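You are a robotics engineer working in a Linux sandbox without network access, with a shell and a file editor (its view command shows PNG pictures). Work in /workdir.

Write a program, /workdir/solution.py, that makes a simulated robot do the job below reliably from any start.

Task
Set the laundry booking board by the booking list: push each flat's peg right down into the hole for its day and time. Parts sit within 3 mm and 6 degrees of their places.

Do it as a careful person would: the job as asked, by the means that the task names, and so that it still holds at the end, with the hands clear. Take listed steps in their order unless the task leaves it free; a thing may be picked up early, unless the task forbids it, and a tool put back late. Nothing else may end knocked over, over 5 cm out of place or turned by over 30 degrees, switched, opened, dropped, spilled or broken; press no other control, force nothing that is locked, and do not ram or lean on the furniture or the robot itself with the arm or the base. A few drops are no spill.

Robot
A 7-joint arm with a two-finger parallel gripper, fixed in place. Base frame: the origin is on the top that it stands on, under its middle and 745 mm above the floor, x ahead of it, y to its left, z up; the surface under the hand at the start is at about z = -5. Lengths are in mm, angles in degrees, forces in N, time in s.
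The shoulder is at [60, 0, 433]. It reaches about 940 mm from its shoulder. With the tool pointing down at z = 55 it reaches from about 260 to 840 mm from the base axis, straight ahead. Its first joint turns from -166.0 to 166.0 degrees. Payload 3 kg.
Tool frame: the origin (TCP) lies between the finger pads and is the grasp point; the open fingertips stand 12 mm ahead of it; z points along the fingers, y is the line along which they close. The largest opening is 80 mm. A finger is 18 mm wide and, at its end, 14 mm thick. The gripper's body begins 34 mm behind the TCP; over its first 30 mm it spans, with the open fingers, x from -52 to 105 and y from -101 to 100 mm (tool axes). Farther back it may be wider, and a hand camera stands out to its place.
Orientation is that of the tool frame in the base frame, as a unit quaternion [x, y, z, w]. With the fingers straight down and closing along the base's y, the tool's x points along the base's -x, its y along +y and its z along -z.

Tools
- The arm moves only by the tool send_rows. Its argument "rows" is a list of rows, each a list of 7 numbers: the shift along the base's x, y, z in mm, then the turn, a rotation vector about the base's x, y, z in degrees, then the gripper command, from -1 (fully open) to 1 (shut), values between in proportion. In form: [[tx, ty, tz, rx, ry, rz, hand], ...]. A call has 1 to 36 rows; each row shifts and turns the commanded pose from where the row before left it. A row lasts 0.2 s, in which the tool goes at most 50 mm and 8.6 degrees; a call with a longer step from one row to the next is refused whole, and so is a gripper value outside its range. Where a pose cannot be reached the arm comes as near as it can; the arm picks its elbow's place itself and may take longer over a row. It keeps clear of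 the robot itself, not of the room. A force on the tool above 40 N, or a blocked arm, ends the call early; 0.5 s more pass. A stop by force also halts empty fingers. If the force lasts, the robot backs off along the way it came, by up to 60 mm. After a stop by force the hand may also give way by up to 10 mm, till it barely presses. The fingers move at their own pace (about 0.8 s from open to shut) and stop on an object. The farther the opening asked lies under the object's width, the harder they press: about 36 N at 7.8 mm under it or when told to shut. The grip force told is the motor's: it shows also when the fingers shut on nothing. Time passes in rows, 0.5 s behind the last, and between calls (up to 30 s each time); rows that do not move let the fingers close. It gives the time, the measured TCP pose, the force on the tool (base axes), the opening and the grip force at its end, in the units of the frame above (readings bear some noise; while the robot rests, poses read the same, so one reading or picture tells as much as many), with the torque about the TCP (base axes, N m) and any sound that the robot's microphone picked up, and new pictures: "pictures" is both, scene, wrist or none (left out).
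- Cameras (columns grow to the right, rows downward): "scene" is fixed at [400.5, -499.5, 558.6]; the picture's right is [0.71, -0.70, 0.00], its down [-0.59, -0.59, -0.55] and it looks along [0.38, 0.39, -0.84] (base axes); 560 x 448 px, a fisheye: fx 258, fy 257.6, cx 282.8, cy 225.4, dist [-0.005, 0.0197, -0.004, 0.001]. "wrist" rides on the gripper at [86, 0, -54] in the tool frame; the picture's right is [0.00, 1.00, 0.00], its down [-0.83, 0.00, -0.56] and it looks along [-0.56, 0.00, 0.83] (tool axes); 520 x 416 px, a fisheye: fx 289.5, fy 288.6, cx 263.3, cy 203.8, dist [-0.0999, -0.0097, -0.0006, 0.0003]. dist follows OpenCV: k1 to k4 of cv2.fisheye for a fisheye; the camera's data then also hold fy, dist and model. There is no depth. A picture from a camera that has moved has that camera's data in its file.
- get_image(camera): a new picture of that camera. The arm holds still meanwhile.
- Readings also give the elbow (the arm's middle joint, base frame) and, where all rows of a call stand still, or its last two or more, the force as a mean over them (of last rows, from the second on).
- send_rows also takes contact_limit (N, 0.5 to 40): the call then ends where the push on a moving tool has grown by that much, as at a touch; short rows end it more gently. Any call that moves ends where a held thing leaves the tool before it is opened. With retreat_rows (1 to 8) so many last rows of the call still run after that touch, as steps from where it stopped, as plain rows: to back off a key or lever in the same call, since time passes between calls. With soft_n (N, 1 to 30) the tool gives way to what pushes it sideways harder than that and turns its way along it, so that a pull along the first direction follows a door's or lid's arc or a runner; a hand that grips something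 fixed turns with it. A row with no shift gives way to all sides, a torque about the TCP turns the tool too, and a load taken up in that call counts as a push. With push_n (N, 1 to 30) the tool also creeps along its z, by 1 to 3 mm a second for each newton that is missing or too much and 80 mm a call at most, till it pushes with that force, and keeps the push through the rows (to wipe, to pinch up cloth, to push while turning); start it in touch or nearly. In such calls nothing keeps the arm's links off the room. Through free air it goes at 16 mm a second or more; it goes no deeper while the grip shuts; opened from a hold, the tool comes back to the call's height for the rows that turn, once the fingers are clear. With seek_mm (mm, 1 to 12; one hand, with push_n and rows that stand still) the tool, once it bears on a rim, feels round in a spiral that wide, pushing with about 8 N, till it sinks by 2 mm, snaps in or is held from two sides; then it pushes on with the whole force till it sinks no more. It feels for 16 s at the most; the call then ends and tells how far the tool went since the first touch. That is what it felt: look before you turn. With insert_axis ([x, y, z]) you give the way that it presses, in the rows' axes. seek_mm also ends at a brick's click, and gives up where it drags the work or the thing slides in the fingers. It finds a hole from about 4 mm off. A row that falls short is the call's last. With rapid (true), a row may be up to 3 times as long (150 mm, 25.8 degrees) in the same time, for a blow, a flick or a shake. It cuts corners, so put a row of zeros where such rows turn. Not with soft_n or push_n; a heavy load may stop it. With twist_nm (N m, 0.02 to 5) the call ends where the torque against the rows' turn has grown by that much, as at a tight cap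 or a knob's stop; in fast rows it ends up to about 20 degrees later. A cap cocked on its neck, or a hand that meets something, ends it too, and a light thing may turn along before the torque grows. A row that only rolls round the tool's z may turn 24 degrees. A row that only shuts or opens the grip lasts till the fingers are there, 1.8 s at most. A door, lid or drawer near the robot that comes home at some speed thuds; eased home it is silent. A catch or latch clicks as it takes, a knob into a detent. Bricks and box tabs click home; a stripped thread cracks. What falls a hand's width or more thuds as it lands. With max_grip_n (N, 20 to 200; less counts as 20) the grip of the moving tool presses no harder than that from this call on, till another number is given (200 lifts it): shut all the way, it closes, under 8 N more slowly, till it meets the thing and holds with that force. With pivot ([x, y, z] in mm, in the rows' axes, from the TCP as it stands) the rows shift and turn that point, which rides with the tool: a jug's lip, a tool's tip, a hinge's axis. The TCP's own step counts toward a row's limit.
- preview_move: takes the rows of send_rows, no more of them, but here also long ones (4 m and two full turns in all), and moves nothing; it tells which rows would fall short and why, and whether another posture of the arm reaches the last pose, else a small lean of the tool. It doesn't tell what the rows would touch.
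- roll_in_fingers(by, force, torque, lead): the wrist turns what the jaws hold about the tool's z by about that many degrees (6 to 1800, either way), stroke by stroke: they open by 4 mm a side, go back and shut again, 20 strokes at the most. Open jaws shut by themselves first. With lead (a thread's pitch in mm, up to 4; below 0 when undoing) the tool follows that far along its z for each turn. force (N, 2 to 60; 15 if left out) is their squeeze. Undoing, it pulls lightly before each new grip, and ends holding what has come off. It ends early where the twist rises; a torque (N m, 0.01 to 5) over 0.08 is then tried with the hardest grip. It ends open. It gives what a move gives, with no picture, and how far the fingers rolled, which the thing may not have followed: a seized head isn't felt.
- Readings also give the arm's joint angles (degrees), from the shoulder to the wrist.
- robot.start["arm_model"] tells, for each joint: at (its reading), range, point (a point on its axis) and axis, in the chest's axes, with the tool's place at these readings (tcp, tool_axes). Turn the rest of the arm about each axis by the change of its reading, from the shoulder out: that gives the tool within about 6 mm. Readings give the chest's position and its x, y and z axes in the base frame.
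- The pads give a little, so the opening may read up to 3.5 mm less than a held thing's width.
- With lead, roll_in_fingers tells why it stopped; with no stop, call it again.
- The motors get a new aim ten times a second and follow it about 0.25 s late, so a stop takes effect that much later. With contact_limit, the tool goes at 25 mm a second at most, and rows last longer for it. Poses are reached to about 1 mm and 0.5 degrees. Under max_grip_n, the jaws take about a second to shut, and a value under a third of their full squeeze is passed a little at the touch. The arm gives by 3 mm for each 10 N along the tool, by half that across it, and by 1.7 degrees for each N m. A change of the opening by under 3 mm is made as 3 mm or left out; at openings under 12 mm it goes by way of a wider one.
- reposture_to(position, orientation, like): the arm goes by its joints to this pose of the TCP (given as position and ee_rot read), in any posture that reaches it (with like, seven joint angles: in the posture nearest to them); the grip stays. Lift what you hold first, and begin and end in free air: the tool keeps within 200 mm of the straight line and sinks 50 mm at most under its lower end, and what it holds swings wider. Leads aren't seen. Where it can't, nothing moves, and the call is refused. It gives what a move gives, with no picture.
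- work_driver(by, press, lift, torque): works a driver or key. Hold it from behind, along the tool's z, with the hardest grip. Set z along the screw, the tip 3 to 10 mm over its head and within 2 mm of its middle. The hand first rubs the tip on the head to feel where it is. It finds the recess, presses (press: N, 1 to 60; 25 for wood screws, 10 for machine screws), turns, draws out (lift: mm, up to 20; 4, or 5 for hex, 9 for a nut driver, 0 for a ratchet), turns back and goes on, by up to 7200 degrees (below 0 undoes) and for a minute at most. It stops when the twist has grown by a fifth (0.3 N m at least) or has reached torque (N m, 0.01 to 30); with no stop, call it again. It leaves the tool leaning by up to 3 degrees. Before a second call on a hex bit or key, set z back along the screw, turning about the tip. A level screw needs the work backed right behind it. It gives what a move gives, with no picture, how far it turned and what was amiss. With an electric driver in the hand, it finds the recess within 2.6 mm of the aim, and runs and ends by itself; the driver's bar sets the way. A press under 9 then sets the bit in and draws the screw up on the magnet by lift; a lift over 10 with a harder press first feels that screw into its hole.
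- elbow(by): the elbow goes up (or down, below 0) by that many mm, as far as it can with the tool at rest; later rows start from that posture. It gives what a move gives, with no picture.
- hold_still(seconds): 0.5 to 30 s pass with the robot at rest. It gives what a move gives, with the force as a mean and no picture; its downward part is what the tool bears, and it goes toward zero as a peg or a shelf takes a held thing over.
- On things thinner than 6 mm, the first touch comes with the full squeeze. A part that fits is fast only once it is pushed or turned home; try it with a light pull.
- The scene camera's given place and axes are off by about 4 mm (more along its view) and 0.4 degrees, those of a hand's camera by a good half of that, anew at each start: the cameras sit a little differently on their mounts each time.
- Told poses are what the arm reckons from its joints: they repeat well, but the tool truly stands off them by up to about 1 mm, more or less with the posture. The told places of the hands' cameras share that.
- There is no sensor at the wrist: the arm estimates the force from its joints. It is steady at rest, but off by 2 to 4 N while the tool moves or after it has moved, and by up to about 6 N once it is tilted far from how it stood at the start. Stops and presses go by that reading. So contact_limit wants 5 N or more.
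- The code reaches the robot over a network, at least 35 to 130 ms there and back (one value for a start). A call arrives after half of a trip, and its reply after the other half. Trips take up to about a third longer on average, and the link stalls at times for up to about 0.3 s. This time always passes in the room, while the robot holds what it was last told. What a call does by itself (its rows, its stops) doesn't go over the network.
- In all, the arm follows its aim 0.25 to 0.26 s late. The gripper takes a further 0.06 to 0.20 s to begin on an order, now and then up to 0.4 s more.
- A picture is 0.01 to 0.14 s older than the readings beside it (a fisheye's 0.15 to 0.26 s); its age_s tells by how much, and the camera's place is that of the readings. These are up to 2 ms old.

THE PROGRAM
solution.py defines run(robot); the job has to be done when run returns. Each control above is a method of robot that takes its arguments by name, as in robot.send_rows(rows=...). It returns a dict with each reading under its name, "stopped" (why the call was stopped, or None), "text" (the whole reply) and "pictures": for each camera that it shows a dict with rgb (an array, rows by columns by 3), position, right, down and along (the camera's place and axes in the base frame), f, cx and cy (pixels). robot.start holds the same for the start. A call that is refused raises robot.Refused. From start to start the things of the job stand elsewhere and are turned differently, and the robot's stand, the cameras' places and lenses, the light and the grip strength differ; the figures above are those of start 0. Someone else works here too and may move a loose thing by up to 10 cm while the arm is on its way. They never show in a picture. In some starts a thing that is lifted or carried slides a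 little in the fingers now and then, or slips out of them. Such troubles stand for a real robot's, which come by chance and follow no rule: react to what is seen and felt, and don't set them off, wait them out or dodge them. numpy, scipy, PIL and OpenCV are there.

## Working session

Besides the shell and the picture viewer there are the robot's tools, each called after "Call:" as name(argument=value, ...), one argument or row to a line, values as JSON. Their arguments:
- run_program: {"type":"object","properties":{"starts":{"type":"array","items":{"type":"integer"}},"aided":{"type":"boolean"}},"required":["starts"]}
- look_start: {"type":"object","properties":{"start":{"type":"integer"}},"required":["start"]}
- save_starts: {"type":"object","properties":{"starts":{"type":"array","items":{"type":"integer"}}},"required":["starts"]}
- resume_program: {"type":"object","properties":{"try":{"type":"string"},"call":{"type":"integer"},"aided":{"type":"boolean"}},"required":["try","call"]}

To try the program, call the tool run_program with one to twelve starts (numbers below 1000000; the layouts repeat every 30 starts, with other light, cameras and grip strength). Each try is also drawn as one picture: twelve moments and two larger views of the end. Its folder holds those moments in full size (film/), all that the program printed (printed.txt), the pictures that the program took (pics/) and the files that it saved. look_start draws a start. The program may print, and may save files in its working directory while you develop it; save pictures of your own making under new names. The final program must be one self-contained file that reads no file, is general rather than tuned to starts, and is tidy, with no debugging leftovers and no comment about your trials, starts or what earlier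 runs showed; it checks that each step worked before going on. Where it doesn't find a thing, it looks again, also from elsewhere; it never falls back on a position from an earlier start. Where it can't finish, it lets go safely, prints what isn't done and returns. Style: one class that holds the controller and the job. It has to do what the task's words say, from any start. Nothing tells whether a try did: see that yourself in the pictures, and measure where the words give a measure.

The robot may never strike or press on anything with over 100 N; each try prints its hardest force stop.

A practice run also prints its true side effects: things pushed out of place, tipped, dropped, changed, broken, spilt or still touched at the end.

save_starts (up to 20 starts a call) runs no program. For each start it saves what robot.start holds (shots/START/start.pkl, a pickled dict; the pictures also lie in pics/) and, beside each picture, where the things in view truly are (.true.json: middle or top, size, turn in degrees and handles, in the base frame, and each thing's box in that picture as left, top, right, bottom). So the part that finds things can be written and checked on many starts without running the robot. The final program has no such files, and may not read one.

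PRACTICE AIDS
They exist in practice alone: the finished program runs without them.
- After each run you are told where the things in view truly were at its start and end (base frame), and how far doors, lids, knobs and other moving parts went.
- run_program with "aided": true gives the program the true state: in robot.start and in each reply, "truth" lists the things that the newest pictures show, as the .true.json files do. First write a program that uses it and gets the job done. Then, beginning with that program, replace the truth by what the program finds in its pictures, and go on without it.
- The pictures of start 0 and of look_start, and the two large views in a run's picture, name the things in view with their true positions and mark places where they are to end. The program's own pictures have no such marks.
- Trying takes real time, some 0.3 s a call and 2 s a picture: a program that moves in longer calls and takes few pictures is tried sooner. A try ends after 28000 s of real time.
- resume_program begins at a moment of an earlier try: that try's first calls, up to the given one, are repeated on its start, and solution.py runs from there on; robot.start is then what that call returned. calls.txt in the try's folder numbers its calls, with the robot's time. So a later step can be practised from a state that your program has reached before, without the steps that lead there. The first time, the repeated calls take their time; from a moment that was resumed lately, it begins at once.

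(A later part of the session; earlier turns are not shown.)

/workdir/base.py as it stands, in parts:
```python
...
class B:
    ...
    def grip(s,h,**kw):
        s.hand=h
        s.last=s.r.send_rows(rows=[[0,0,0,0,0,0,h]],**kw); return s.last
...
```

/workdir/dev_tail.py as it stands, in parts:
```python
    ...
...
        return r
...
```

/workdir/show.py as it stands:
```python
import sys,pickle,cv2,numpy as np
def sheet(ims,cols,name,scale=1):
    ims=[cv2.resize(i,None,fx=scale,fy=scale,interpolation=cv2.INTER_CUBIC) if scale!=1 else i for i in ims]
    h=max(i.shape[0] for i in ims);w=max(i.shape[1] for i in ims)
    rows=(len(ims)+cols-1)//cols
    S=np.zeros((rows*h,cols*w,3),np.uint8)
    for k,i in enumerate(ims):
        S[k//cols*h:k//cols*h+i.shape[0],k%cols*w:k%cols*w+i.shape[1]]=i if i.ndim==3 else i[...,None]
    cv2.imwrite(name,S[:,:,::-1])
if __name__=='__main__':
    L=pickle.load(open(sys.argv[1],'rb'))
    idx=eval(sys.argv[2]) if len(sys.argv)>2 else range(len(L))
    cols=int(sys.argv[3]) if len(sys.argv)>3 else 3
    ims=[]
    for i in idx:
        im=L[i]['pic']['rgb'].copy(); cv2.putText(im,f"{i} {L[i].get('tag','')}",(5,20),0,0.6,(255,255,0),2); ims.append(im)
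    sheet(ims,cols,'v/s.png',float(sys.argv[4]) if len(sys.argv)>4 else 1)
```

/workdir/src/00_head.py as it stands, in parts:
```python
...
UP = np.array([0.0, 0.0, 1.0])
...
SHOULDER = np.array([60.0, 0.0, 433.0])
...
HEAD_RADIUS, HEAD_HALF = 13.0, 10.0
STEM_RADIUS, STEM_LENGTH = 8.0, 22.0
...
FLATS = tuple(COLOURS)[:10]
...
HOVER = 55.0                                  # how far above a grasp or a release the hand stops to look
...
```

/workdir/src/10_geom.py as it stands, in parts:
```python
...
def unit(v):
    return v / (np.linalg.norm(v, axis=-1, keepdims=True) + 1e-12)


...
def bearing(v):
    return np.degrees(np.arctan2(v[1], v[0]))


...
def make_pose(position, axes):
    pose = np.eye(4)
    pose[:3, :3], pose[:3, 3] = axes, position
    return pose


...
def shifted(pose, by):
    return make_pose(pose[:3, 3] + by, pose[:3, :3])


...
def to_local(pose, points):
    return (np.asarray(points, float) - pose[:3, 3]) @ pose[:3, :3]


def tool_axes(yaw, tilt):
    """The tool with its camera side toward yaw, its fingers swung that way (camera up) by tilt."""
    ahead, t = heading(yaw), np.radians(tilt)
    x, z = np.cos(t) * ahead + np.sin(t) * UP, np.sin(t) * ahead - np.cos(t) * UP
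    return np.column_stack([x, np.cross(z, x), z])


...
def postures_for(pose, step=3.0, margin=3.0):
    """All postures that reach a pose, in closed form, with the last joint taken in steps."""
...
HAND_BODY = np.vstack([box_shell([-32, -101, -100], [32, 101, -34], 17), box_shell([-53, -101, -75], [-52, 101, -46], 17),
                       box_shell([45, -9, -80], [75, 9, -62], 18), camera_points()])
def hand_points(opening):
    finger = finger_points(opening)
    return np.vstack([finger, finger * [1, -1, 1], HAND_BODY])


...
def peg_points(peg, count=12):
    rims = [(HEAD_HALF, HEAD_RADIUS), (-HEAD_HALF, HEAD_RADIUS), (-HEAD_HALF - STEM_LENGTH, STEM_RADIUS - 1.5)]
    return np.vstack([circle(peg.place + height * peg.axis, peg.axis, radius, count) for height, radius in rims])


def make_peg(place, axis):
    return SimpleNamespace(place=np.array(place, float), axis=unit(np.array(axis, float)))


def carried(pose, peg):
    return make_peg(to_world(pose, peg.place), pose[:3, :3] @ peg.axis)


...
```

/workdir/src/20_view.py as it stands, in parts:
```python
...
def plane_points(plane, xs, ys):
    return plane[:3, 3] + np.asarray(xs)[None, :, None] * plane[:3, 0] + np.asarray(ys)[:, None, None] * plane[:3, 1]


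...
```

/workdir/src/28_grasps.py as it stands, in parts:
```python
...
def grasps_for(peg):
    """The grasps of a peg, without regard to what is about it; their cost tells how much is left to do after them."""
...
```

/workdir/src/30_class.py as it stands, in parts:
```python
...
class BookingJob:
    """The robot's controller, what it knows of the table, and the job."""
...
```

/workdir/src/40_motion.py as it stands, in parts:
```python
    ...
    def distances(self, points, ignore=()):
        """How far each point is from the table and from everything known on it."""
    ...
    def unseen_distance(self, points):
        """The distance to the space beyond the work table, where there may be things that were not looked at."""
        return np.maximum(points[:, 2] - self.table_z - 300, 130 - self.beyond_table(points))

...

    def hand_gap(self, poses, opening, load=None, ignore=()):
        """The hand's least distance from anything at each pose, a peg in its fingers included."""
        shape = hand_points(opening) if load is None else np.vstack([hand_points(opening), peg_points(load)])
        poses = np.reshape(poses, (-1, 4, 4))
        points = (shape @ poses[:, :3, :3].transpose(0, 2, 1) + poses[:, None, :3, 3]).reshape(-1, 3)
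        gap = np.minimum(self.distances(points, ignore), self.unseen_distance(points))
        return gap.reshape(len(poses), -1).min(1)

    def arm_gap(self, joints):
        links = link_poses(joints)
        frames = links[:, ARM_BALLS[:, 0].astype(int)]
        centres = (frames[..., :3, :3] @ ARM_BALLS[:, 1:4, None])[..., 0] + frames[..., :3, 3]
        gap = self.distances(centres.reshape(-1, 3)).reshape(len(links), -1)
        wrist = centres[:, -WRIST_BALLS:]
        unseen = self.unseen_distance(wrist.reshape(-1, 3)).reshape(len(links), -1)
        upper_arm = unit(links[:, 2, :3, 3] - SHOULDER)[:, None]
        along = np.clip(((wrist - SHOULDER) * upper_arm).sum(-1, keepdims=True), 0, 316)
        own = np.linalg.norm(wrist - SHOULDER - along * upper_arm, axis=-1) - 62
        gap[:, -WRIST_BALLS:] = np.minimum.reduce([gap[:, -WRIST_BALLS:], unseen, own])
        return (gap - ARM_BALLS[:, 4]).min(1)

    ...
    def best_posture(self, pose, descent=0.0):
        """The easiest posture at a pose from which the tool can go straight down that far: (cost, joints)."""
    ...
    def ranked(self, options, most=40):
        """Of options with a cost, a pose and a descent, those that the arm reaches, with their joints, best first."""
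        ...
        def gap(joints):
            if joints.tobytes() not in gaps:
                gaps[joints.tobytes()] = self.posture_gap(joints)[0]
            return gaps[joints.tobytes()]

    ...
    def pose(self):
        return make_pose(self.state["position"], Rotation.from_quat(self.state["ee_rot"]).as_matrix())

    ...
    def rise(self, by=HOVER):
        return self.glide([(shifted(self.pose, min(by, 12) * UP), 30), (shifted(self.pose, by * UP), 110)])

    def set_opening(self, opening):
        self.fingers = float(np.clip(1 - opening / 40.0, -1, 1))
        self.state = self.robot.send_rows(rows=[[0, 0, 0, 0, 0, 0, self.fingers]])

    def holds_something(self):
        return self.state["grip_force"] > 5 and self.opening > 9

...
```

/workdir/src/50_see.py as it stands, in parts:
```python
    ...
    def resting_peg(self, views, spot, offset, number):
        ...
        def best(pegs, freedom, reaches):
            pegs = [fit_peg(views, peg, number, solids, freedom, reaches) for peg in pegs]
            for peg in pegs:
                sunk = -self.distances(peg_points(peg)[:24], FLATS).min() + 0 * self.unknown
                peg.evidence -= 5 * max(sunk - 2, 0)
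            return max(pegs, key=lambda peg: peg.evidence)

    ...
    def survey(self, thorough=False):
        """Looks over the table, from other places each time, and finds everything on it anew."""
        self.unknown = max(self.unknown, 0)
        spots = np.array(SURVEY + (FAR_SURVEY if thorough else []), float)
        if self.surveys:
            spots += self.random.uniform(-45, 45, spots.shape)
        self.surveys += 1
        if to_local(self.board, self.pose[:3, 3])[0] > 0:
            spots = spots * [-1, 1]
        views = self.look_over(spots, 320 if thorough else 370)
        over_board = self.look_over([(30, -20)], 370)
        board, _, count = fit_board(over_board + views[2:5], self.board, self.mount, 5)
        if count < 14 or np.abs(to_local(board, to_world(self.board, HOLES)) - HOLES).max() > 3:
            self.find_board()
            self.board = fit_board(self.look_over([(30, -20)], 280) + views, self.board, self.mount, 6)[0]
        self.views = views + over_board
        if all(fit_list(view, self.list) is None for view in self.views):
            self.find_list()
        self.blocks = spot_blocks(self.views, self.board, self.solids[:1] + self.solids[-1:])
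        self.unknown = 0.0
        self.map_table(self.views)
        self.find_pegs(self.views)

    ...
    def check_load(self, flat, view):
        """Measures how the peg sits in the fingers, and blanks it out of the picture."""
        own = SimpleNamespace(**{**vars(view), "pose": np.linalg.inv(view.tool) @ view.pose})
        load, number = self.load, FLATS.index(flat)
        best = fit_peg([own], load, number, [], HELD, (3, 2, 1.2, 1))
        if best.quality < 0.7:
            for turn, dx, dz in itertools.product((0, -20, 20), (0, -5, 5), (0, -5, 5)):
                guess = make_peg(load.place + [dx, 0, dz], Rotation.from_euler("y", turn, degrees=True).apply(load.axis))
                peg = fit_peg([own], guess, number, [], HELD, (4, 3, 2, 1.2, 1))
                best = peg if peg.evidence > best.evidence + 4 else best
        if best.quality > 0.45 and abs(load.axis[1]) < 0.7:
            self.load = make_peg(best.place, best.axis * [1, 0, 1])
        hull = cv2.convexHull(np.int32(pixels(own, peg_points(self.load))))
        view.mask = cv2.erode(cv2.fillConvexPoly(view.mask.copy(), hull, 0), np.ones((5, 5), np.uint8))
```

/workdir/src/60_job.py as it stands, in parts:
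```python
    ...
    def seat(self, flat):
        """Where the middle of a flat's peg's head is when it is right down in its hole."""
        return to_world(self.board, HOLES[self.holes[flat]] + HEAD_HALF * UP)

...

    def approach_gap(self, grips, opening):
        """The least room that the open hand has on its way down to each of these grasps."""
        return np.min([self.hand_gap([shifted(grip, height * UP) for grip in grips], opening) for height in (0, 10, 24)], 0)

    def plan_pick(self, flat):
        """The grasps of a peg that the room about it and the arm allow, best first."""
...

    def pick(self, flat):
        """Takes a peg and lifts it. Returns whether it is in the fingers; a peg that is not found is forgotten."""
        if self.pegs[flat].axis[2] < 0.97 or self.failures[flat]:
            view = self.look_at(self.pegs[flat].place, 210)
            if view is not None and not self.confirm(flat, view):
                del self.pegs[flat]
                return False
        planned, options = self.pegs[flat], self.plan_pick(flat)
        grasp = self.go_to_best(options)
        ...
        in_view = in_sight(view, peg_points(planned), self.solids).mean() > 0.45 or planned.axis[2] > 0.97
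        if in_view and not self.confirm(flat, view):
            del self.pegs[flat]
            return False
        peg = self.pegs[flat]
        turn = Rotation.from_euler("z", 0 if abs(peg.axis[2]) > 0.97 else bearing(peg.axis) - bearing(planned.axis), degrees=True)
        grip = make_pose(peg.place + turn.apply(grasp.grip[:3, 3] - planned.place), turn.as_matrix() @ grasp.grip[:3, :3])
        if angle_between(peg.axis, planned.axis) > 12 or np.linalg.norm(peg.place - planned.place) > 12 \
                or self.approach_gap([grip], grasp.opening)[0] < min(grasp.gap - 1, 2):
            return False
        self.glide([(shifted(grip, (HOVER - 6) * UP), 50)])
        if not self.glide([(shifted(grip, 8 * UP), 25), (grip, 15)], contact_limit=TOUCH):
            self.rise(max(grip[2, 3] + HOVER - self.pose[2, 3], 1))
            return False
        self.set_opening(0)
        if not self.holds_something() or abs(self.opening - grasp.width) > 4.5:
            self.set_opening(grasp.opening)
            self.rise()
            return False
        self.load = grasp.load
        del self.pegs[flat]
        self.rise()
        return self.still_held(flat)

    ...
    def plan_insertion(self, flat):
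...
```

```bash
                return False
            entry = shifted(rest_pose(self.load, above.yaw, 0), hole)
            self.glide([(shifted(entry, 24 * UP), 50)])
            self.glide([(shifted(entry, 18 * UP), 25), (shifted(entry, 2 * UP), 25), (shifted(entry, -5 * UP), 8),
                        (shifted(entry, (2 - STEM_LENGTH) * UP), 20)], contact_limit=TOUCH)
            for _ in range(2):
                feel = {"seek_mm": 5} if self.depth() < 4 else {}
                if self.holds_something():
                    self.state = self.robot.send_rows(rows=[[0, 0, 0, 0, 0, 0, self.fingers]] * 8, push_n=PUSH,
                                                      insert_axis=[0, 0, -1], **feel)
                if self.depth() > STEM_LENGTH - 3 or not self.holds_something():
                    self.let_go(flat, 9)
                    return True
            self.rise(self.depth() + 35)
        return False

    # ------------------------------------------------------------------------------------------ the job

    def next_flat(self):
        """The flat whose peg is to be moved next: one that can be taken and will not be in the way of another."""
        waiting = [flat for flat in self.pegs if flat not in self.seated() and self.failures[flat] < 6]
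        fallen = [self.pegs[flat].place for flat in waiting if self.pegs[flat].axis[2] < 0.97]

        def urgency(flat):
            peg = self.pegs[flat]
            hinders = any(0 < np.linalg.norm(place - self.seat(flat)) < 130 for place in fallen if place is not peg.place)
            return self.failures[flat] + 0.5 * hinders + 0.25 * (peg.axis[2] < 0.97) + 1e-4 * np.linalg.norm(peg.place - self.pose[:3, 3])

        return next((flat for flat in sorted(waiting, key=urgency) if self.plan_pick(flat)), None)

    def hole_is_free(self, flat):
        return all(np.linalg.norm((peg.place - self.seat(flat))[:2]) > 36 for peg in self.pegs.values())

    def move_peg(self, flat):
        """Takes a peg one step on: into its hole, or nearer to standing upright. Returns whether that went as meant."""
        if not self.pick(flat):
            return False
        ready = fits_hole(self.load)
        if ready and self.hole_is_free(flat) and self.insert(flat):
            return flat in self.seated()
        self.set_down(flat)
        return flat in self.pegs and not ready

    def do(self):
        self.first_view = make_view(self.robot.start["pictures"]["wrist"], self.pose, self.opening)
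        self.rise(max(370 - self.pose[2, 3], 1))
        overview = self.find_board()
        list_view = self.find_list()
        self.unknown = 70.0
        close = self.calibrate([overview, list_view])
        self.read_list(list_view, close)
        self.grey = table_colour(overview, self.board)
        self.survey()
        searches, checked = 0, False
        for _ in range(70):
            if len(self.pegs) < len(FLATS) and searches < 3:
                self.survey(thorough=searches > 0)
                searches = searches + 1 if len(self.pegs) < len(FLATS) else 0
                continue
            flat = self.next_flat()
            if flat is None:
                if checked:
                    return
                self.survey()
                checked = True
                continue
            checked = False
            for _ in range(5):
                known = len(self.pegs)
                if not self.move_peg(flat):
                    self.failures[flat] += 1
                    searches = 0 if len(self.pegs) < known else searches
                    break
                if flat in self.seated():
                    break

    def run(self):
        try:
            self.do()
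        except (Stuck, self.robot.Refused) as trouble:
            print("Stopped:", trouble)
        left = [flat for flat in FLATS if flat not in self.seated()]
        print("Not in their holes: the pegs " + ", ".join(left) if left else "The board is set by the list.")


def run(robot):
    BookingJob(robot).run()
E
cat > dev_tail.py <<'E'


# ---- development logging
import pickle, time, traceback
np.set_printoptions(precision=1, suppress=True, linewidth=200)
LOG = []; TRUTH = {}
def _brief(v):
    if isinstance(v, SimpleNamespace):
        if hasattr(v, 'rgb'): return 'view'
        if hasattr(v, 'axis'): return f"peg{v.place}{np.round(v.axis * 100).astype(int)}" + (f" q{v.quality:.2f} e{v.evidence:.0f} l{v.length:.0f}" if hasattr(v, 'quality') else '')
        return '{' + ' '.join(f"{k}={x:.1f}" for k, x in vars(v).items() if isinstance(x, (int, float, np.floating, np.integer))) + (f" tilt={np.degrees(np.arcsin(v.pose[2, 0])):.0f}" if hasattr(v, 'pose') else '') + '}'
    if isinstance(v, list): return f"[{len(v)}: {_brief(v[0]) if v else ''}]"
    return str(v)
DEPTH = [0]; STACK = []
def _wrap(name, after=None, quiet=False):
    f = getattr(BookingJob, name)
    def g(self, *a, **k):
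        STACK.append(name + (':' + a[0] if a and isinstance(a[0], str) else ''))
        t = time.process_time()
        try: r = f(self, *a, **k)
        finally: tag = STACK.pop()
        if not quiet: print(' ' * len(STACK) + f"{self.state.get('time_s', 0):.0f}s p{len(LOG)} {tag} -> {_brief(r)}", after(self, r, *a) if after else '', f"cpu{time.process_time() - t:.0f}")
        return r
    setattr(BookingJob, name, g)
def _pegs(self, r, *a):
    return ''.join(f"\n      {f} {_brief(p)} board{to_local(self.board, p.place)}" for f, p in self.pegs.items()) + f"\n      missing {[f for f in FLATS if f not in self.pegs]} blocks {[to_local(self.board, b[:3, 3]) for b in self.blocks]}"
for n in ('find_board', 'find_list', 'read_list', 'plan_pick', 'pick', 'plan_rest', 'set_down', 'insert', 'move_peg', 'next_flat'): _wrap(n)
_wrap('let_go', quiet=True)
_wrap('calibrate', lambda s, r, *a: f"z {s.table_z:.1f} mount {s.mount[:3, 3]}")
_wrap('survey', _pegs)
_wrap('confirm', lambda s, r, f, v: _brief(s.pegs.get(f)))
_check = BookingJob.check_load
def _check_load(self, flat, view):
    b = self.load; _check(self, flat, view); h = lambda l: np.degrees(np.arctan2(l.axis[0], -l.axis[2]))
    print(' ' * len(STACK) + f"load {b.place} {h(b):.1f} -> {self.load.place} {h(self.load):.1f} w{self.opening:.1f}")
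BookingJob.check_load = _check_load
_picture = BookingJob.picture
def _pic(self):
    v = _picture(self)
    LOG.append(dict(tag='/'.join(STACK[-2:]), pic=LAST['pictures']['wrist'], truth=LAST.get('truth'), pose=self.pose, q=self.joints, width=self.opening, mount=self.mount, grey=self.grey, load=self.load,
                    board=self.board, list=self.list, blocks=list(self.blocks), pegs=dict(self.pegs)))
    return v
BookingJob.picture = _pic
LAST = {}
class _Robot:
    def __init__(self, robot): self._r = robot; self.start = robot.start; self.Refused = robot.Refused
    def __getattr__(self, name):
        def call(**k):
            try: o = getattr(self._r, name)(**k)
            except self.Refused as e: print('  REFUSED', name, e); raise
            if name == 'get_image': LAST.clear(); LAST.update(o)
            elif o.get('stopped') or 'push_n' in k: print(' ' * len(STACK) + '  !', name, {a: b for a, b in k.items() if a in ('push_n', 'seek_mm', 'contact_limit')}, o.get('stopped'), np.array(o['position']), np.array(o['ft_force']), o['width'])
            return o
        return call
def run(robot):
    job = BookingJob(_Robot(robot))
    try: job.run()
    except Exception: print(traceback.format_exc())
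    print('cpu', time.process_time(), 'pictures', len(LOG), 'failures', {f: n for f, n in job.failures.items() if n}, 'surveys', job.surveys)
    pickle.dump(LOG, open('log.pkl', 'wb'))
E
cat > build.sh <<'E'
#!/bin/bash
cd /workdir; cat src/*.py > solution.py
if [ "$1" != final ]; then cat dev_tail.py >> solution.py; fi
python -c "import solution" && wc -l solution.py
E
chmod +x build.sh && ./build.sh
cat > t13.py <<'E'
from lab import *; import time,sys
import solution as S
sel=eval(sys.argv[1]) if len(sys.argv)>1 else None
out={}
for d in alldata():
    if sel and d.s not in sel: continue
    j=S.BookingJob(SimpleNamespace(start={'position':[400,0,300],'ee_rot':[0,1,0,0],'joint angles':[0,10,0,120,0,50,0],'width':40},Refused=Exception))
    off=d.board[:3,3]-tpose(d.T['booking board'])[:3,3]
    j.board=d.board; j.list=shifted(d.list,off); j.table_z=d.board[2,3]; j.unknown=0; g=table_colour(d.views[0],d.board); t=time.time()
    V=[add_materials(v,g) for v in d.views if v.tag in('survey','board0')]
    j.blocks=spot_blocks(V,j.board,j.solids); j.map_table(V); j.find_pegs(V); o=[]
    for f in FLATS:
        p=j.pegs.get(f); tp=d.pegs[f]
        if p is None: o.append(f+' MISSING'); continue
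        e=np.linalg.norm(p.place-tp.place-off); a=angle_between(p.axis,tp.axis)
        o.append(f"{f[:3]}{f'!!!e{e:.1f}a{a:.0f}' if e>2.5 or a>8 else ''} {p.evidence:.0f}")
    print(d.s,round(time.time()-t),' '.join(o),flush=True)
    out[d.s]={k:v for k,v in vars(j).items() if k not in('robot',)}
pickle.dump(out,open('v/jobs.pkl','wb'))
E
python t13.py
```

```text
1662 solution.py
1 16 red 65 yel 81 blu 69 gre 60 whi 46 ora 78 bla 56 pin 57 pur 72 bro 82
3 15 red 47 yel 65 blu 61 gre 70 whi 40 ora 63 bla 60 pin 63 pur 67 bro 56
4 15 red 66 yel 67 blu 61 gre 71 whi 57 ora 65 bla 67 pin 65 pur 66 bro 50
9 16 red 69 yel 72 blu 68 gre 67 whi 51 ora 44 bla 68 pin 56 pur 61 bro 64
10 16 red 45 yel 61 blu 62 gre 50 whi 43 ora 63 bla 43 pin 55 pur 69 bro 47
16 21 red 64 yel 64 blu 71 gre 58 whi 50 ora 55 bla 52 pin 49 pur 66 bro 53
18 18 red 76 yel 68 blu 72 gre 69 whi 61 ora 69 bla 60 pin 58 pur 77 bro 66
20 22 red 60 yel 62 blu 48 gre 60 whi 49 ora 54 bla 50 pin 72 pur 63 bro 33
21 20 red 67 yel 70 blu 69 gre 67 whi 37 ora 59 bla 60 pin 56 pur 67 bro 52
22 20 red 60 yel 60 blu 69 gre 62 whi 42 ora 39 bla 68 pin 43 pur 58 bro 52
25 18 red 72 yel 70 blu 72 gre 72 whi 56 ora 66 bla 68 pin 62 pur 63 bro 57
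26 24 red 62 yel 68 blu 66 gre 62 whi 20 ora 65 bla 63 pin 40 pur 64 bro 54
27 19 red 79 yel 65 blu 52 gre 67 whi 48 ora 64 bla!!!e2.6a0 43 pin 64 pur 68 bro 53
29 19 red 53 yel 69 blu 69 gre 63 whi 49 ora 80 bla 44 pin 59 pur 69 bro 60
```

```bash
cd /workdir && wc -l src/* dev_tail.py && cat > t14.py <<'E'
from lib import *; import time,sys
src=''.join(open(f).read() for f in sorted(glob.glob('/workdir/src/*.py'))); exec(compile(src,'src','exec'))
J=pickle.load(open('v/jobs.pkl','rb'))
H=dict(zip(FLATS,[11,0,16,5,18,7,12,20,1,9]))
for s,v in J.items():
    j=BookingJob(SimpleNamespace(start=v['state'],Refused=Exception)); vars(j).update(v); j.holes=H
    j.state['joint angles']=[bearing(j.board[:3,3]-SHOULDER),10,0,120,0,50,0]
    allp=dict(j.pegs)
    for f,p in allp.items():
        if p.axis[2]>.97 and p.place[2]>j.table_z+36: continue
        o=[]
        for mode in ('start','end'):
            j.pegs=dict(allp) if mode=='start' else {g:(q if g==f else make_peg(j.seat(g),UP)) for g,q in allp.items()}
            t=time.time(); R=j.plan_pick(f)
            o.append('NONE' if not R else f"cost {R[0].cost:4.0f} gap {R[0].gap:.1f} w{R[0].width:.0f} op{R[0].opening:.0f} tilt {np.degrees(np.arcsin(R[0].pose[2,0])):3.0f} {time.time()-t:.0f}s")
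        if p.axis[2]<.97 or 'NONE' in o or R[0].gap<4: print(s,f'{f:6}',np.int32(to_local(j.board,p.place)),round(p.axis[2],1),' | '.join(o),flush=True)
E
python t14.py
```

```text
   75 src/00_head.py
  196 src/10_geom.py
  166 src/20_view.py
   91 src/22_list.py
  163 src/24_things.py
  108 src/26_pegs.py
   63 src/28_grasps.py
   21 src/30_class.py
  251 src/40_motion.py
  195 src/50_see.py
  273 src/60_job.py
   60 dev_tail.py
 1662 total
1 brown  [-236  131   13] 0.0 cost  247 gap 2.0 w16 op22 tilt   0 2s | cost  229 gap 6.3 w26 op40 tilt  25 2s
1 orange [285 143  13] 0.0 cost  228 gap 5.4 w26 op40 tilt  12 2s | cost  228 gap 5.4 w26 op40 tilt  12 2s
1 purple [211  14  13] 0.0 cost  229 gap 5.0 w26 op40 tilt   0 2s | cost  233 gap 4.2 w26 op35 tilt  12 3s
3 green  [-408   -7   13] 0.0 cost  225 gap 7.0 w26 op40 tilt   0 2s | cost  225 gap 7.0 w26 op40 tilt   0 2s
3 brown  [-210  139   13] 0.0 cost  244 gap 2.2 w42 op48 tilt  25 2s | cost  244 gap 2.2 w42 op48 tilt  25 2s
3 pink   [ 296 -172   10] -1.0 cost  264 gap 2.6 w26 op32 tilt -34 1s | cost  255 gap 2.6 w26 op32 tilt -34 1s
3 yellow [ 250 -170   10] -1.0 cost  254 gap 2.6 w26 op32 tilt -34 1s | cost  254 gap 2.6 w26 op32 tilt -34 1s
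3 red    [-347  181   10] -1.0 cost  244 gap 3.5 w26 op35 tilt  52 1s | cost  244 gap 3.5 w26 op35 tilt  52 1s
4 pink   [ 346 -186   10] -1.0 cost  246 gap 3.5 w26 op35 tilt  52 1s | cost  246 gap 3.5 w26 op35 tilt  52 1s
4 brown  [-239  127   10] -1.0 cost  338 gap 2.0 w16 op30 tilt   0 1s | cost  338 gap 2.0 w16 op30 tilt   0 1s
9 pink   [451   9  10] -1.0 cost  243 gap 3.5 w26 op35 tilt  52 1s | cost  243 gap 3.5 w26 op35 tilt  52 1s
9 white  [358 158  10] -1.0 cost  241 gap 3.5 w26 op35 tilt  52 1s | cost  241 gap 3.5 w26 op35 tilt  52 1s
10 black  [-445  -96   10] -1.0 NONE | NONE
10 red    [-445   94   10] -1.0 cost  247 gap 3.5 w26 op35 tilt  52 1s | cost  247 gap 3.5 w26 op35 tilt  52 1s
16 green  [-447   20   10] -1.0 cost  243 gap 3.5 w26 op35 tilt  52 1s | cost  243 gap 3.5 w26 op35 tilt  52 1s
16 white  [372  60  32] 1.0 NONE | cost  127 gap 5.9 w26 op40 tilt  35 1s
16 brown  [-209   47   25] 0.6 cost   37 gap 3.7 w26 op35 tilt  38 1s | cost   37 gap 3.7 w26 op35 tilt  38 1s
18 purple [228 -30  13] 0.0 cost  228 gap 5.0 w26 op40 tilt   0 2s | cost  232 gap 5.3 w26 op40 tilt  12 2s
18 red    [-413   94   13] 0.0 cost  138 gap 6.1 w26 op40 tilt -32 1s | cost  138 gap 6.1 w26 op40 tilt -32 1s
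18 blue   [-214  -53   13] 0.0 cost  250 gap 1.9 w16 op22 tilt -12 2s | cost  250 gap 1.9 w16 op22 tilt -12 2s
18 black  [-375 -140   13] 0.0 cost  231 gap 5.4 w26 op40 tilt -12 2s | cost  231 gap 5.4 w26 op40 tilt -12 2s
18 brown  [-205   64   13] 0.0 NONE | NONE
20 pink   [416  -7  13] 0.0 cost  131 gap 4.5 w26 op35 tilt  51 1s | cost  131 gap 4.5 w26 op35 tilt  51 1s
20 yellow [ 288 -176   10] -1.0 cost  244 gap 3.5 w26 op35 tilt  52 1s | cost  244 gap 3.5 w26 op35 tilt  52 1s
20 white  [348 186  10] -1.0 cost  244 gap 3.5 w26 op35 tilt  52 1s | cost  244 gap 3.5 w26 op35 tilt  52 1s
20 blue   [-250 -204   10] -1.0 cost  247 gap 3.5 w26 op35 tilt  52 1s | cost  247 gap 3.5 w26 op35 tilt  52 1s
21 yellow [ 284 -172   13] 0.0 cost  138 gap 6.5 w26 op40 tilt  51 1s | cost  138 gap 6.5 w26 op40 tilt  51 1s
25 pink   [ 360 -176   10] -1.0 cost  246 gap 3.5 w26 op35 tilt  52 1s | cost  246 gap 3.5 w26 op35 tilt  52 1s
25 purple [211 -16  25] 0.6 cost   39 gap 4.5 w26 op35 tilt  38 1s | cost  122 gap 6.9 w26 op40 tilt   0 2s
26 orange [261 128  13] 0.0 cost  228 gap 5.1 w26 op40 tilt   0 2s | cost  228 gap 5.1 w26 op40 tilt   0 2s
27 red    [-318  112   13] 0.0 cost  140 gap 4.3 w26 op35 tilt -25 1s | cost  140 gap 4.3 w26 op35 tilt -25 1s
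27 yellow [ 252 -193   10] -1.0 cost  245 gap 3.5 w26 op35 tilt  52 1s | cost  245 gap 3.5 w26 op35 tilt  52 1s
27 black  [-362 -211   10] -1.0 NONE | NONE
27 blue   [-210  -92   13] 0.0 NONE | NONE
29 orange [309 145  13] 0.0 cost  229 gap 5.4 w26 op40 tilt  12 2s | cost  229 gap 5.4 w26 op40 tilt  12 2s
29 red    [-427   10   10] -1.0 cost  246 gap 3.5 w26 op35 tilt  52 2s | cost  246 gap 3.5 w26 op35 tilt  52 1s
```

```bash
cd /workdir && cat > t15.py <<'E'
from lib import *; import time,sys
src=''.join(open(f).read() for f in sorted(glob.glob('/workdir/src/*.py'))); exec(compile(src,'src','exec'))
J=pickle.load(open('v/jobs.pkl','rb'))
H=dict(zip(FLATS,[11,0,16,5,18,7,12,20,1,9])); ims=[]
for s,f in eval(sys.argv[1]):
    v=J[s]; j=BookingJob(SimpleNamespace(start=v['state'],Refused=Exception)); vars(j).update(v); j.holes=H
    j.state['joint angles']=[bearing(j.board[:3,3]-SHOULDER),10,0,120,0,50,0]
    p=j.pegs[f]; G=grasps_for(p); print(s,f,p.place,p.axis,'reach',np.linalg.norm((p.place-SHOULDER)[:2]).round(),len(G))
    for w in sorted({g.width for g in G}):
        A=[g for g in G if g.width==w]; gap=j.approach_gap([g.grip for g in A],w+8)
        ok=[g for g,x in zip(A,gap) if x>1.2]; R=[g for g in ok if j.best_posture(shifted(g.grip,HOVER*UP),HOVER)]; R0=[g for g in ok if len(postures_for(g.grip))]
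        print('   w',w,len(A),'max gap',gap.max().round(1),'free',len(ok),'tilts',sorted({round(np.degrees(np.arcsin(g.grip[2,0]))) for g in ok}),'ik',len(R0),'reach',len(R))
    c=to_local(j.board,p.place); xs=c[0]+np.arange(-110,110,.6); ys=c[1]+np.arange(110,-110,-.6); im=np.zeros((len(ys),len(xs),3),np.uint8)
    for k,h in enumerate((13,25,45)): im[...,k]=(j.distances(plane_points(shifted(j.board,h*UP),xs,ys).reshape(-1,3))<0).reshape(im.shape[:2])*200
    r=unit(to_local(j.board,SHOULDER)[:2]-c[:2]); cv2.arrowedLine(im,(30,30),(int(30+25*r[0]),int(30-25*r[1])),(255,255,255)); cv2.putText(im,f'{s} {f}',(60,20),0,.6,(255,255,255)); ims.append(im)
sheet(ims,4,'v/s.png')
E
python t15.py "[(10,'black'),(16,'white'),(18,'brown'),(27,'black'),(27,'blue'),(18,'blue'),(3,'brown'),(4,'brown')]"
```

```text
10 black [906.06  -3.48   3.28] [ 0.  0. -1.] reach 846.0 240
   w 16.0 192 max gap -0.0 free 0 tilts [] ik 0 reach 0
   w 26.0 48 max gap 3.5 free 25 tilts [-34, 52] ik 0 reach 0
16 white [ 370.62 -774.42   31.51] [0. 0. 1.] reach 834.0 144
   w 26.0 144 max gap 4.0 free 9 tilts [-12, 0, 12, 20, 35, 50] ik 0 reach 0
18 brown [588.68  86.61   6.89] [-0.82  0.57  0.  ] reach 536.0 249
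   w 16.0 16 max gap 0.2 free 0 tilts [] ik 0 reach 0
   w 26.0 185 max gap -0.1 free 0 tilts [] ik 0 reach 0
   w 42.0 48 max gap -17.7 free 0 tilts [] ik 0 reach 0
27 black [874.7   71.46   4.95] [ 0.  0. -1.] reach 818.0 240
   w 16.0 192 max gap -0.0 free 0 tilts [] ik 0 reach 0
   w 26.0 48 max gap 3.5 free 25 tilts [-34, 52] ik 0 reach 0
27 blue [683.92 100.16   7.95] [-0.21  0.98  0.  ] reach 632.0 249
   w 16.0 16 max gap -8.5 free 0 tilts [] ik 0 reach 0
   w 26.0 185 max gap -5.2 free 0 tilts [] ik 0 reach 0
   w 42.0 48 max gap -11.9 free 0 tilts [] ik 0 reach 0
18 blue [678.05 164.26   6.89] [-0.98  0.18  0.  ] reach 640.0 249
   w 16.0 16 max gap 1.2 free 0 tilts [] ik 0 reach 0
   w 26.0 185 max gap -2.8 free 0 tilts [] ik 0 reach 0
   w 42.0 48 max gap -7.1 free 0 tilts [] ik 0 reach 0
3 brown [538.05  28.61   7.91] [-0.78  0.62  0.  ] reach 479.0 249
   w 16.0 16 max gap -0.6 free 0 tilts [] ik 0 reach 0
   w 26.0 185 max gap -10.2 free 0 tilts [] ik 0 reach 0
   w 42.0 48 max gap 3.0 free 6 tilts [-12, 25] ik 6 reach 6
4 brown [181.6  465.15   9.76] [ 0.  0. -1.] reach 481.0 240
   w 16.0 192 max gap -0.0 free 0 tilts [] ik 0 reach 0
   w 26.0 48 max gap -5.0 free 0 tilts [] ik 0 reach 0
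```

View /workdir/v/s.png

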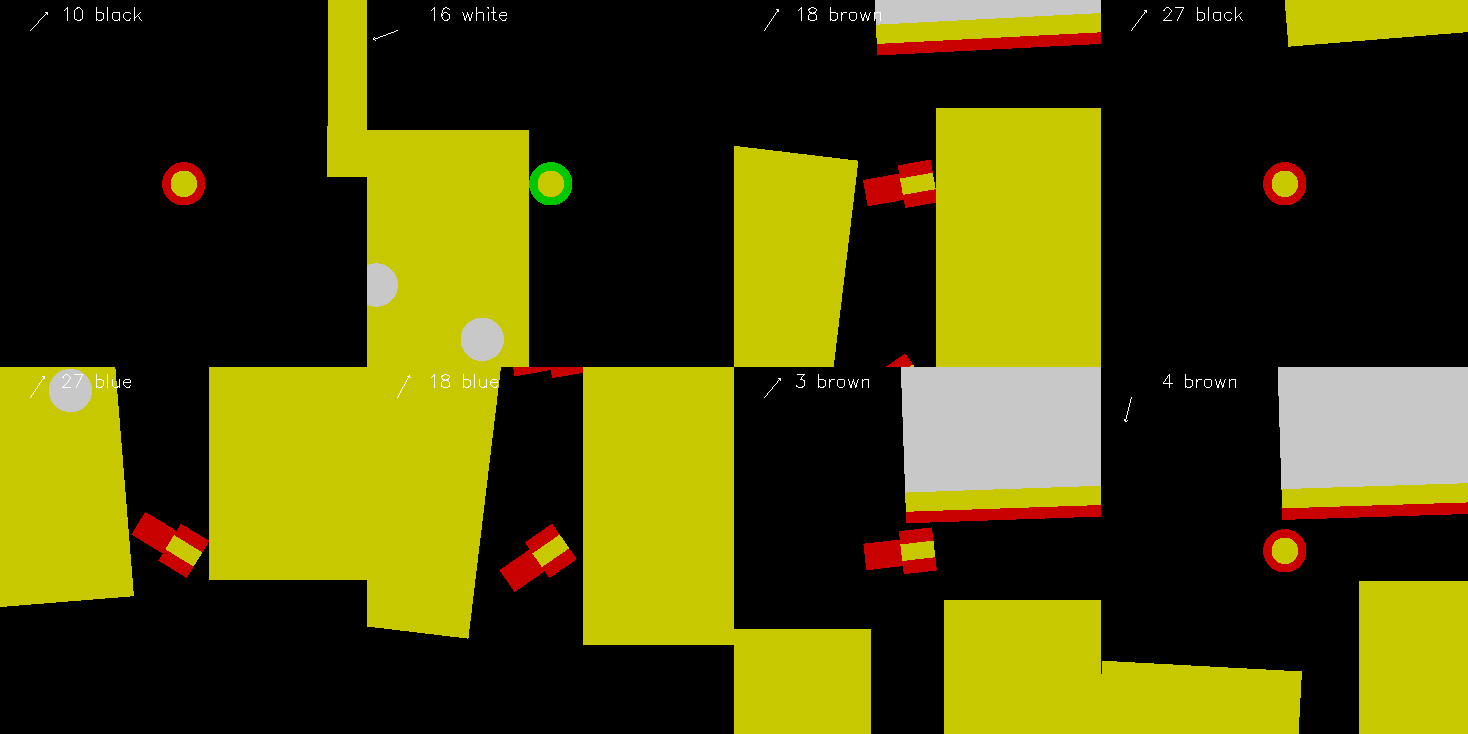

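```bash
cd /workdir && cat > src/28_grasps.py <<'E'
# ---------------------------------------------------------------------------------------------- grasps

def is_square(load):
    """Whether a held peg lies flat against the pads."""
    return abs(load.axis[1]) < 0.05


def hang_of(load):
    """The tool's tilt at which a held peg is upright."""
    return np.degrees(np.arctan2(load.axis[0], -load.axis[2])) if abs(load.axis[1]) < 0.98 else -90.0


def rest_pose(load, yaw, lean):
    """The tool's pose that sets a held peg on the origin, leaning that far from the upright."""
    axes = tool_axes(yaw, hang_of(load) + lean)
    lowest = (peg_points(load, 36) @ axes[2]).min()
    return make_pose(-lowest * UP - axes @ load.place * [1, 1, 0], axes)


def ways_down(load, opening):
    """How a held peg can be set on flat ground, best first; each further grasp that it will need costs 100."""
    leans = [(side * (90 + off), 200 + abs(off)) for side in (1, -1) for off in (0, 5, 10, -5, -10)]
    ways, hand = [], hand_points(opening)
    for lean, cost in leans + ([(0, 100), (180, 300)] if is_square(load) else []):
        pose = rest_pose(load, 0, lean)
        gap = (hand @ pose[2, :3]).min() + pose[2, 3]
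        if gap > 1.5:
            ways.append(SimpleNamespace(lean=lean, cost=cost + 30 / gap))
    return sorted(ways, key=lambda way: way.cost)


def fits_hole(load):
    return is_square(load) and abs(hang_of(load)) < 22 and -4 < load.place[2] < 14


def grip_pose(peg, yaw, tilt, along, off):
    """The tool's pose that far along a peg's axis from the middle of its head, and drawn back off the axis."""
    axes = tool_axes(yaw, tilt)
    back = axes[:, 2] @ peg.axis * peg.axis - axes[:, 2]
    return make_pose(peg.place + along * peg.axis + off * unit(back) * (np.linalg.norm(back) > 0.05), axes)


def square_grasps(peg):
    """The grasps with the pads flat on a peg's head or stem; their cost tells how much is left to do after them."""
    head, stem, all_round = 2 * HEAD_RADIUS, 2 * STEM_RADIUS, range(0, 360, 15)
    if peg.axis[2] > 0.97:
        kinds = [(head, all_round, (0, 12, -12, 20, 28, 36, 50), (5,), (0,)), (head, all_round, (0, 12), (10,), (0,))]
    elif peg.axis[2] < -0.97:
        kinds = [(stem, all_round, (0, 15, 30, 45), (-27, -32), (0,)), (stem, all_round, (56, 62), (-28,), (4, 6)),
                 (head, all_round, (-34, 52), (-9,), (3,))]
    else:
        sides = bearing(peg.axis) + np.array([0, 180])
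        kinds = [(head, sides, (0, 12, -12, 25, -25, -32, -36, 38, 47, 51, 55), (0, 4, -4), (0, 4, 6, 8)),
                 (stem, sides, (0, 12, -12, 25), (-23,), (4, 7))]
    grasps = []
    for width, yaws, *choices in kinds:
        for tilt, along, off in itertools.product(*choices):
            for k, yaw in enumerate(yaws):
                grip = grip_pose(peg, yaw, tilt, along, off)
                load = carried(np.linalg.inv(grip), peg)
                if k == 0 or len(yaws) == 2:
                    costs = [0.6 * abs(hang_of(load))] if fits_hole(load) else [way.cost for way in ways_down(load, width + 12)]
                if costs:
                    off_middle = along - (2 if width == head else -23)
                    grasps.append(SimpleNamespace(grip=grip, load=load, width=width, cost=costs[0] + 0.15 * (off ** 2 + off_middle ** 2)))
    return grasps


def skew_grasps(peg):
    """Grasps of a lying peg by its ends or its rims, which serve to lift it out of a tight place."""
    heights = np.linspace(-HEAD_HALF - STEM_LENGTH, HEAD_HALF, 43)
    radii = np.where(heights >= -HEAD_HALF, HEAD_RADIUS, STEM_RADIUS)[:, None]
    side, grasps = np.cross(UP, peg.axis), []
    middle = peg.place + heights[:, None] * peg.axis
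    contour = np.vstack([middle + radii * side, middle - radii * side]
                        + [middle[k] + np.linspace(-1, 1, 15)[:, None] * radii[k] * side for k in (0, -1)])
    for turn, tilt, along in itertools.product(np.arange(0, 360, 7.5), (0, 14, -14, 25), (0, -4, -8, -11, -15)):
        grip = grip_pose(peg, bearing(peg.axis) + turn, tilt, along, 0)
        grip[2, 3] += 6
        x, y, _ = to_local(grip, contour).T
        x, y = x[np.abs(x) < 8], y[np.abs(x) < 8]
        width, one, other = np.ptp(y), x[y > y.max() - 1.5], x[y < y.min() + 1.5]
        slant = max(one.min() - other.max(), other.min() - one.max(), 0) / width
        if turn % 180 and slant < 0.35:
            grip = shifted(grip, grip[:3, 1] * (y.max() + y.min()) / 2)
            cost = 235 + 60 * slant + 0.2 * abs(tilt) + 1.5 * max(abs(one.mean()), abs(other.mean())) + 0.6 * abs(along + 5)
            grasps.append(SimpleNamespace(grip=grip, load=carried(np.linalg.inv(grip), peg), width=width, cost=cost))
    return grasps


E
python - <<'E'
s=open('/workdir/src/40_motion.py').read()
a=s.index("    def hand_gap"); b=s.index("    def arm_gap")
s=s[:a]+'''    def hand_gap(self, poses, opening, load=None, part=slice(None)):
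        """The hand's least distance from anything at each pose and opening, a peg in its fingers included."""
        poses, shut = np.reshape(poses, (-1, 4, 4)), hand_points(0)[part]
        shape = shut + np.reshape(opening, (-1, 1, 1)) * (hand_points(1)[part] - shut)
        if load is not None:
            shape = np.vstack([shape[0], peg_points(load)])
        points = (shape @ poses[:, :3, :3].transpose(0, 2, 1) + poses[:, None, :3, 3]).reshape(-1, 3)
        return np.minimum(self.distances(points), self.unseen_distance(points)).reshape(len(poses), -1).min(1)

'''+s[b:]
open('/workdir/src/40_motion.py','w').write(s)
s=open('/workdir/src/60_job.py').read()
a=s.index("    def approach_gap"); b=s.index("    def pick(")
s=s[:a]+'''    def approach_gap(self, grips, openings):
        """The least room that the open hand has on its way down to each of these grasps."""
        grips, openings = np.array(grips), np.array(openings)
        gaps = self.hand_gap(grips, openings, part=slice(-len(HAND_BODY)))
        for height in (0, 10, 24):
            free = gaps > 0
            if free.any():
                gaps[free] = np.minimum(gaps[free], self.hand_gap([shifted(g, height * UP) for g in grips[free]], openings[free]))
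        return gaps

    def plan_pick(self, flat):
        """The grasps of a peg that the room about it and the arm allow, best first."""
        peg, found = self.pegs[flat], []
        grasps = sorted(square_grasps(peg) + (skew_grasps(peg) if abs(peg.axis[2]) < 0.2 else []), key=lambda grasp: grasp.cost)
        for first in range(0, len(grasps), 60):
            group, options, spares = grasps[first:first + 60], [], np.array([14, 9, 6])
            if found and found[0].cost < group[0].cost + 30:
                break
            gaps = np.array([self.approach_gap([g.grip for g in group], [g.width + spare for g in group]) for spare in spares])
            for grasp, gap, spare in zip(group, gaps.max(0), spares[gaps.argmax(0)]):
                if gap > 1.2:
                    cost = grasp.cost + 60 / gap + 160 / gap ** 3 + 6 * self.failures[flat] * self.random.random()
                    options.append(SimpleNamespace(**{**vars(grasp), "cost": cost}, gap=gap, opening=grasp.width + spare,
                                                   pose=shifted(grasp.grip, HOVER * UP), descent=HOVER))
            found = sorted(found + self.ranked(options), key=lambda option: option.cost)
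        return found

'''+s[b:]
s=s.replace("self.approach_gap([grip], grasp.opening)[0]","self.approach_gap([grip], [grasp.opening])[0]")
s=s.replace('''        if not self.holds_something() or abs(self.opening - grasp.width) > 4.5:
            self.set_opening(grasp.opening)
            self.rise()
            return False
        self.load = grasp.load
''','''        if not self.holds_something() or (is_square(grasp.load) and abs(self.opening - grasp.width) > 4.5):
            self.set_opening(grasp.opening)
            self.rise()
            return False
        self.load = grasp.load
''')
open('/workdir/src/60_job.py','w').write(s)
s=open('/workdir/src/50_see.py').read()
s=s.replace("if best.quality > 0.45 and abs(load.axis[1]) < 0.7:","if best.quality > 0.45 and is_square(load):").replace(" + 0 * self.unknown","").replace("        self.unknown = max(self.unknown, 0)\n","")
open('/workdir/src/50_see.py','w').write(s)
E
cat >> t14.py <<'E'
    o=[]
    for f in FLATS:
        j.pegs={g:make_peg(j.seat(g),UP) for g in FLATS if g!=f}; j.state['width']=25.2; j.load=make_peg([0,0,5],-UP); R=j.plan_insertion(f); o.append(f'{R[0].cost:.0f}' if R else 'NONE')
    print(s,'insertion',*o)
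E
python t14.py
```

```text
1 brown  [-236  131   13] 0.0 cost  242 gap 3.1 w16 op25 tilt   0 1s | cost  235 gap 4.3 w26 op40 tilt  25 1s
1 orange [285 143  13] 0.0 cost  229 gap 5.4 w26 op40 tilt  12 2s | cost  229 gap 5.4 w26 op40 tilt  12 1s
1 purple [211  14  13] 0.0 cost  231 gap 5.0 w26 op40 tilt   0 1s | cost  236 gap 4.2 w26 op35 tilt  12 1s
1 insertion 10 12 10 10 13 10 13 10 10 13
3 green  [-408   -7   13] 0.0 cost  226 gap 7.0 w26 op40 tilt   0 2s | cost  226 gap 7.0 w26 op40 tilt   0 1s
3 brown  [-210  139   13] 0.0 cost  268 gap 2.0 w16 op30 tilt  25 1s | cost  268 gap 2.0 w16 op30 tilt  25 1s
3 pink   [ 296 -172   10] -1.0 cost  252 gap 7.0 w16 op30 tilt  45 1s | cost  251 gap 7.0 w16 op30 tilt  45 1s
3 yellow [ 250 -170   10] -1.0 cost  252 gap 7.0 w16 op30 tilt  45 1s | cost  252 gap 7.0 w16 op30 tilt  45 1s
3 red    [-347  181   10] -1.0 cost  240 gap 4.9 w16 op30 tilt  62 0s | cost  240 gap 4.9 w16 op30 tilt  62 0s
3 insertion 9 12 11 10 13 10 13 10 10 13
4 pink   [ 346 -186   10] -1.0 cost  242 gap 4.9 w16 op30 tilt  62 0s | cost  242 gap 4.9 w16 op30 tilt  62 0s
4 brown  [-239  127   10] -1.0 cost  259 gap 7.0 w16 op30 tilt  45 0s | cost  259 gap 7.0 w16 op30 tilt  45 0s
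4 insertion 12 12 10 13 10 11 10 10 13 10
9 pink   [451   9  10] -1.0 cost  237 gap 4.9 w16 op30 tilt  62 1s | cost  237 gap 4.9 w16 op30 tilt  62 1s
9 white  [358 158  10] -1.0 cost  237 gap 4.9 w16 op30 tilt  62 0s | cost  237 gap 4.9 w16 op30 tilt  62 0s
9 insertion 12 10 12 11 12 10 11 20 10 10
10 black  [-445  -96   10] -1.0 cost  257 gap 7.0 w16 op30 tilt  45 1s | cost  257 gap 7.0 w16 op30 tilt  45 1s
10 red    [-445   94   10] -1.0 cost  242 gap 4.9 w16 op30 tilt  62 0s | cost  242 gap 4.9 w16 op30 tilt  62 0s
10 insertion 10 12 10 10 13 10 13 10 10 13
16 green  [-447   20   10] -1.0 cost  238 gap 4.9 w16 op30 tilt  62 0s | cost  238 gap 4.9 w16 op30 tilt  62 0s
16 brown  [-209   47   25] 0.6 cost   41 gap 3.7 w26 op35 tilt  38 1s | cost   41 gap 3.7 w26 op35 tilt  38 1s
16 insertion 11 12 10 13 10 11 10 10 13 10
18 purple [228 -30  13] 0.0 cost  230 gap 5.5 w26 op40 tilt   0 1s | cost  233 gap 5.3 w26 op40 tilt  12 1s
18 red    [-413   94   13] 0.0 cost  140 gap 6.1 w26 op40 tilt -32 1s | cost  140 gap 6.1 w26 op40 tilt -32 1s
18 blue   [-214  -53   13] 0.0 cost  257 gap 5.7 w33 op47 tilt   0 1s | cost  257 gap 5.7 w33 op47 tilt   0 1s
18 black  [-375 -140   13] 0.0 cost  233 gap 5.4 w26 op40 tilt -12 2s | cost  233 gap 5.4 w26 op40 tilt -12 2s
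18 brown  [-205   64   13] 0.0 cost  276 gap 3.9 w27 op36 tilt  14 2s | cost  276 gap 3.9 w27 op36 tilt  14 1s
18 insertion 9 12 11 10 13 10 13 10 10 13
20 pink   [416  -7  13] 0.0 cost  132 gap 6.5 w26 op40 tilt  51 1s | cost  132 gap 6.5 w26 op40 tilt  51 1s
20 yellow [ 288 -176   10] -1.0 cost  240 gap 4.9 w16 op30 tilt  62 0s | cost  240 gap 4.9 w16 op30 tilt  62 0s
20 white  [348 186  10] -1.0 cost  239 gap 4.9 w16 op30 tilt  62 0s | cost  239 gap 4.9 w16 op30 tilt  62 0s
20 blue   [-250 -204   10] -1.0 cost  242 gap 4.9 w16 op30 tilt  62 0s | cost  242 gap 4.9 w16 op30 tilt  62 0s
20 insertion 10 12 11 9 14 11 13 11 10 13
21 yellow [ 284 -172   13] 0.0 cost  139 gap 6.5 w26 op40 tilt  51 1s | cost  139 gap 6.5 w26 op40 tilt  51 1s
21 insertion 25 15 20 24 13 21 17 22 20 17
22 insertion 22 11 21 19 17 16 15 24 12 13
25 pink   [ 360 -176   10] -1.0 cost  242 gap 4.9 w16 op30 tilt  62 0s | cost  242 gap 4.9 w16 op30 tilt  62 0s
25 purple [211 -16  25] 0.6 cost   41 gap 4.5 w26 op35 tilt  38 1s | cost  123 gap 6.9 w26 op40 tilt   0 1s
25 insertion 10 12 10 10 13 10 13 10 10 13
26 orange [261 128  13] 0.0 cost  230 gap 5.1 w26 op40 tilt   0 1s | cost  230 gap 5.1 w26 op40 tilt   0 1s
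26 insertion 22 11 21 16 19 16 16 27 12 14
27 red    [-318  112   13] 0.0 cost  142 gap 4.3 w26 op40 tilt -25 2s | cost  142 gap 4.3 w26 op40 tilt -25 1s
27 yellow [ 252 -193   10] -1.0 cost  240 gap 4.9 w16 op30 tilt  62 0s | cost  240 gap 4.9 w16 op30 tilt  62 0s
27 black  [-362 -211   10] -1.0 cost  255 gap 7.0 w16 op30 tilt  45 1s | cost  255 gap 7.0 w16 op30 tilt  45 1s
27 blue   [-210  -92   13] 0.0 cost  262 gap 4.4 w33 op42 tilt   0 1s | cost  262 gap 4.4 w33 op42 tilt   0 1s
27 insertion 10 12 11 9 14 11 14 11 10 13
29 orange [309 145  13] 0.0 cost  231 gap 4.5 w16 op30 tilt   0 1s | cost  231 gap 4.5 w16 op30 tilt   0 1s
29 red    [-427   10   10] -1.0 cost  242 gap 4.9 w16 op30 tilt  62 0s | cost  242 gap 4.9 w16 op30 tilt  62 0s
29 insertion 10 13 11 10 14 11 14 11 11 14
```

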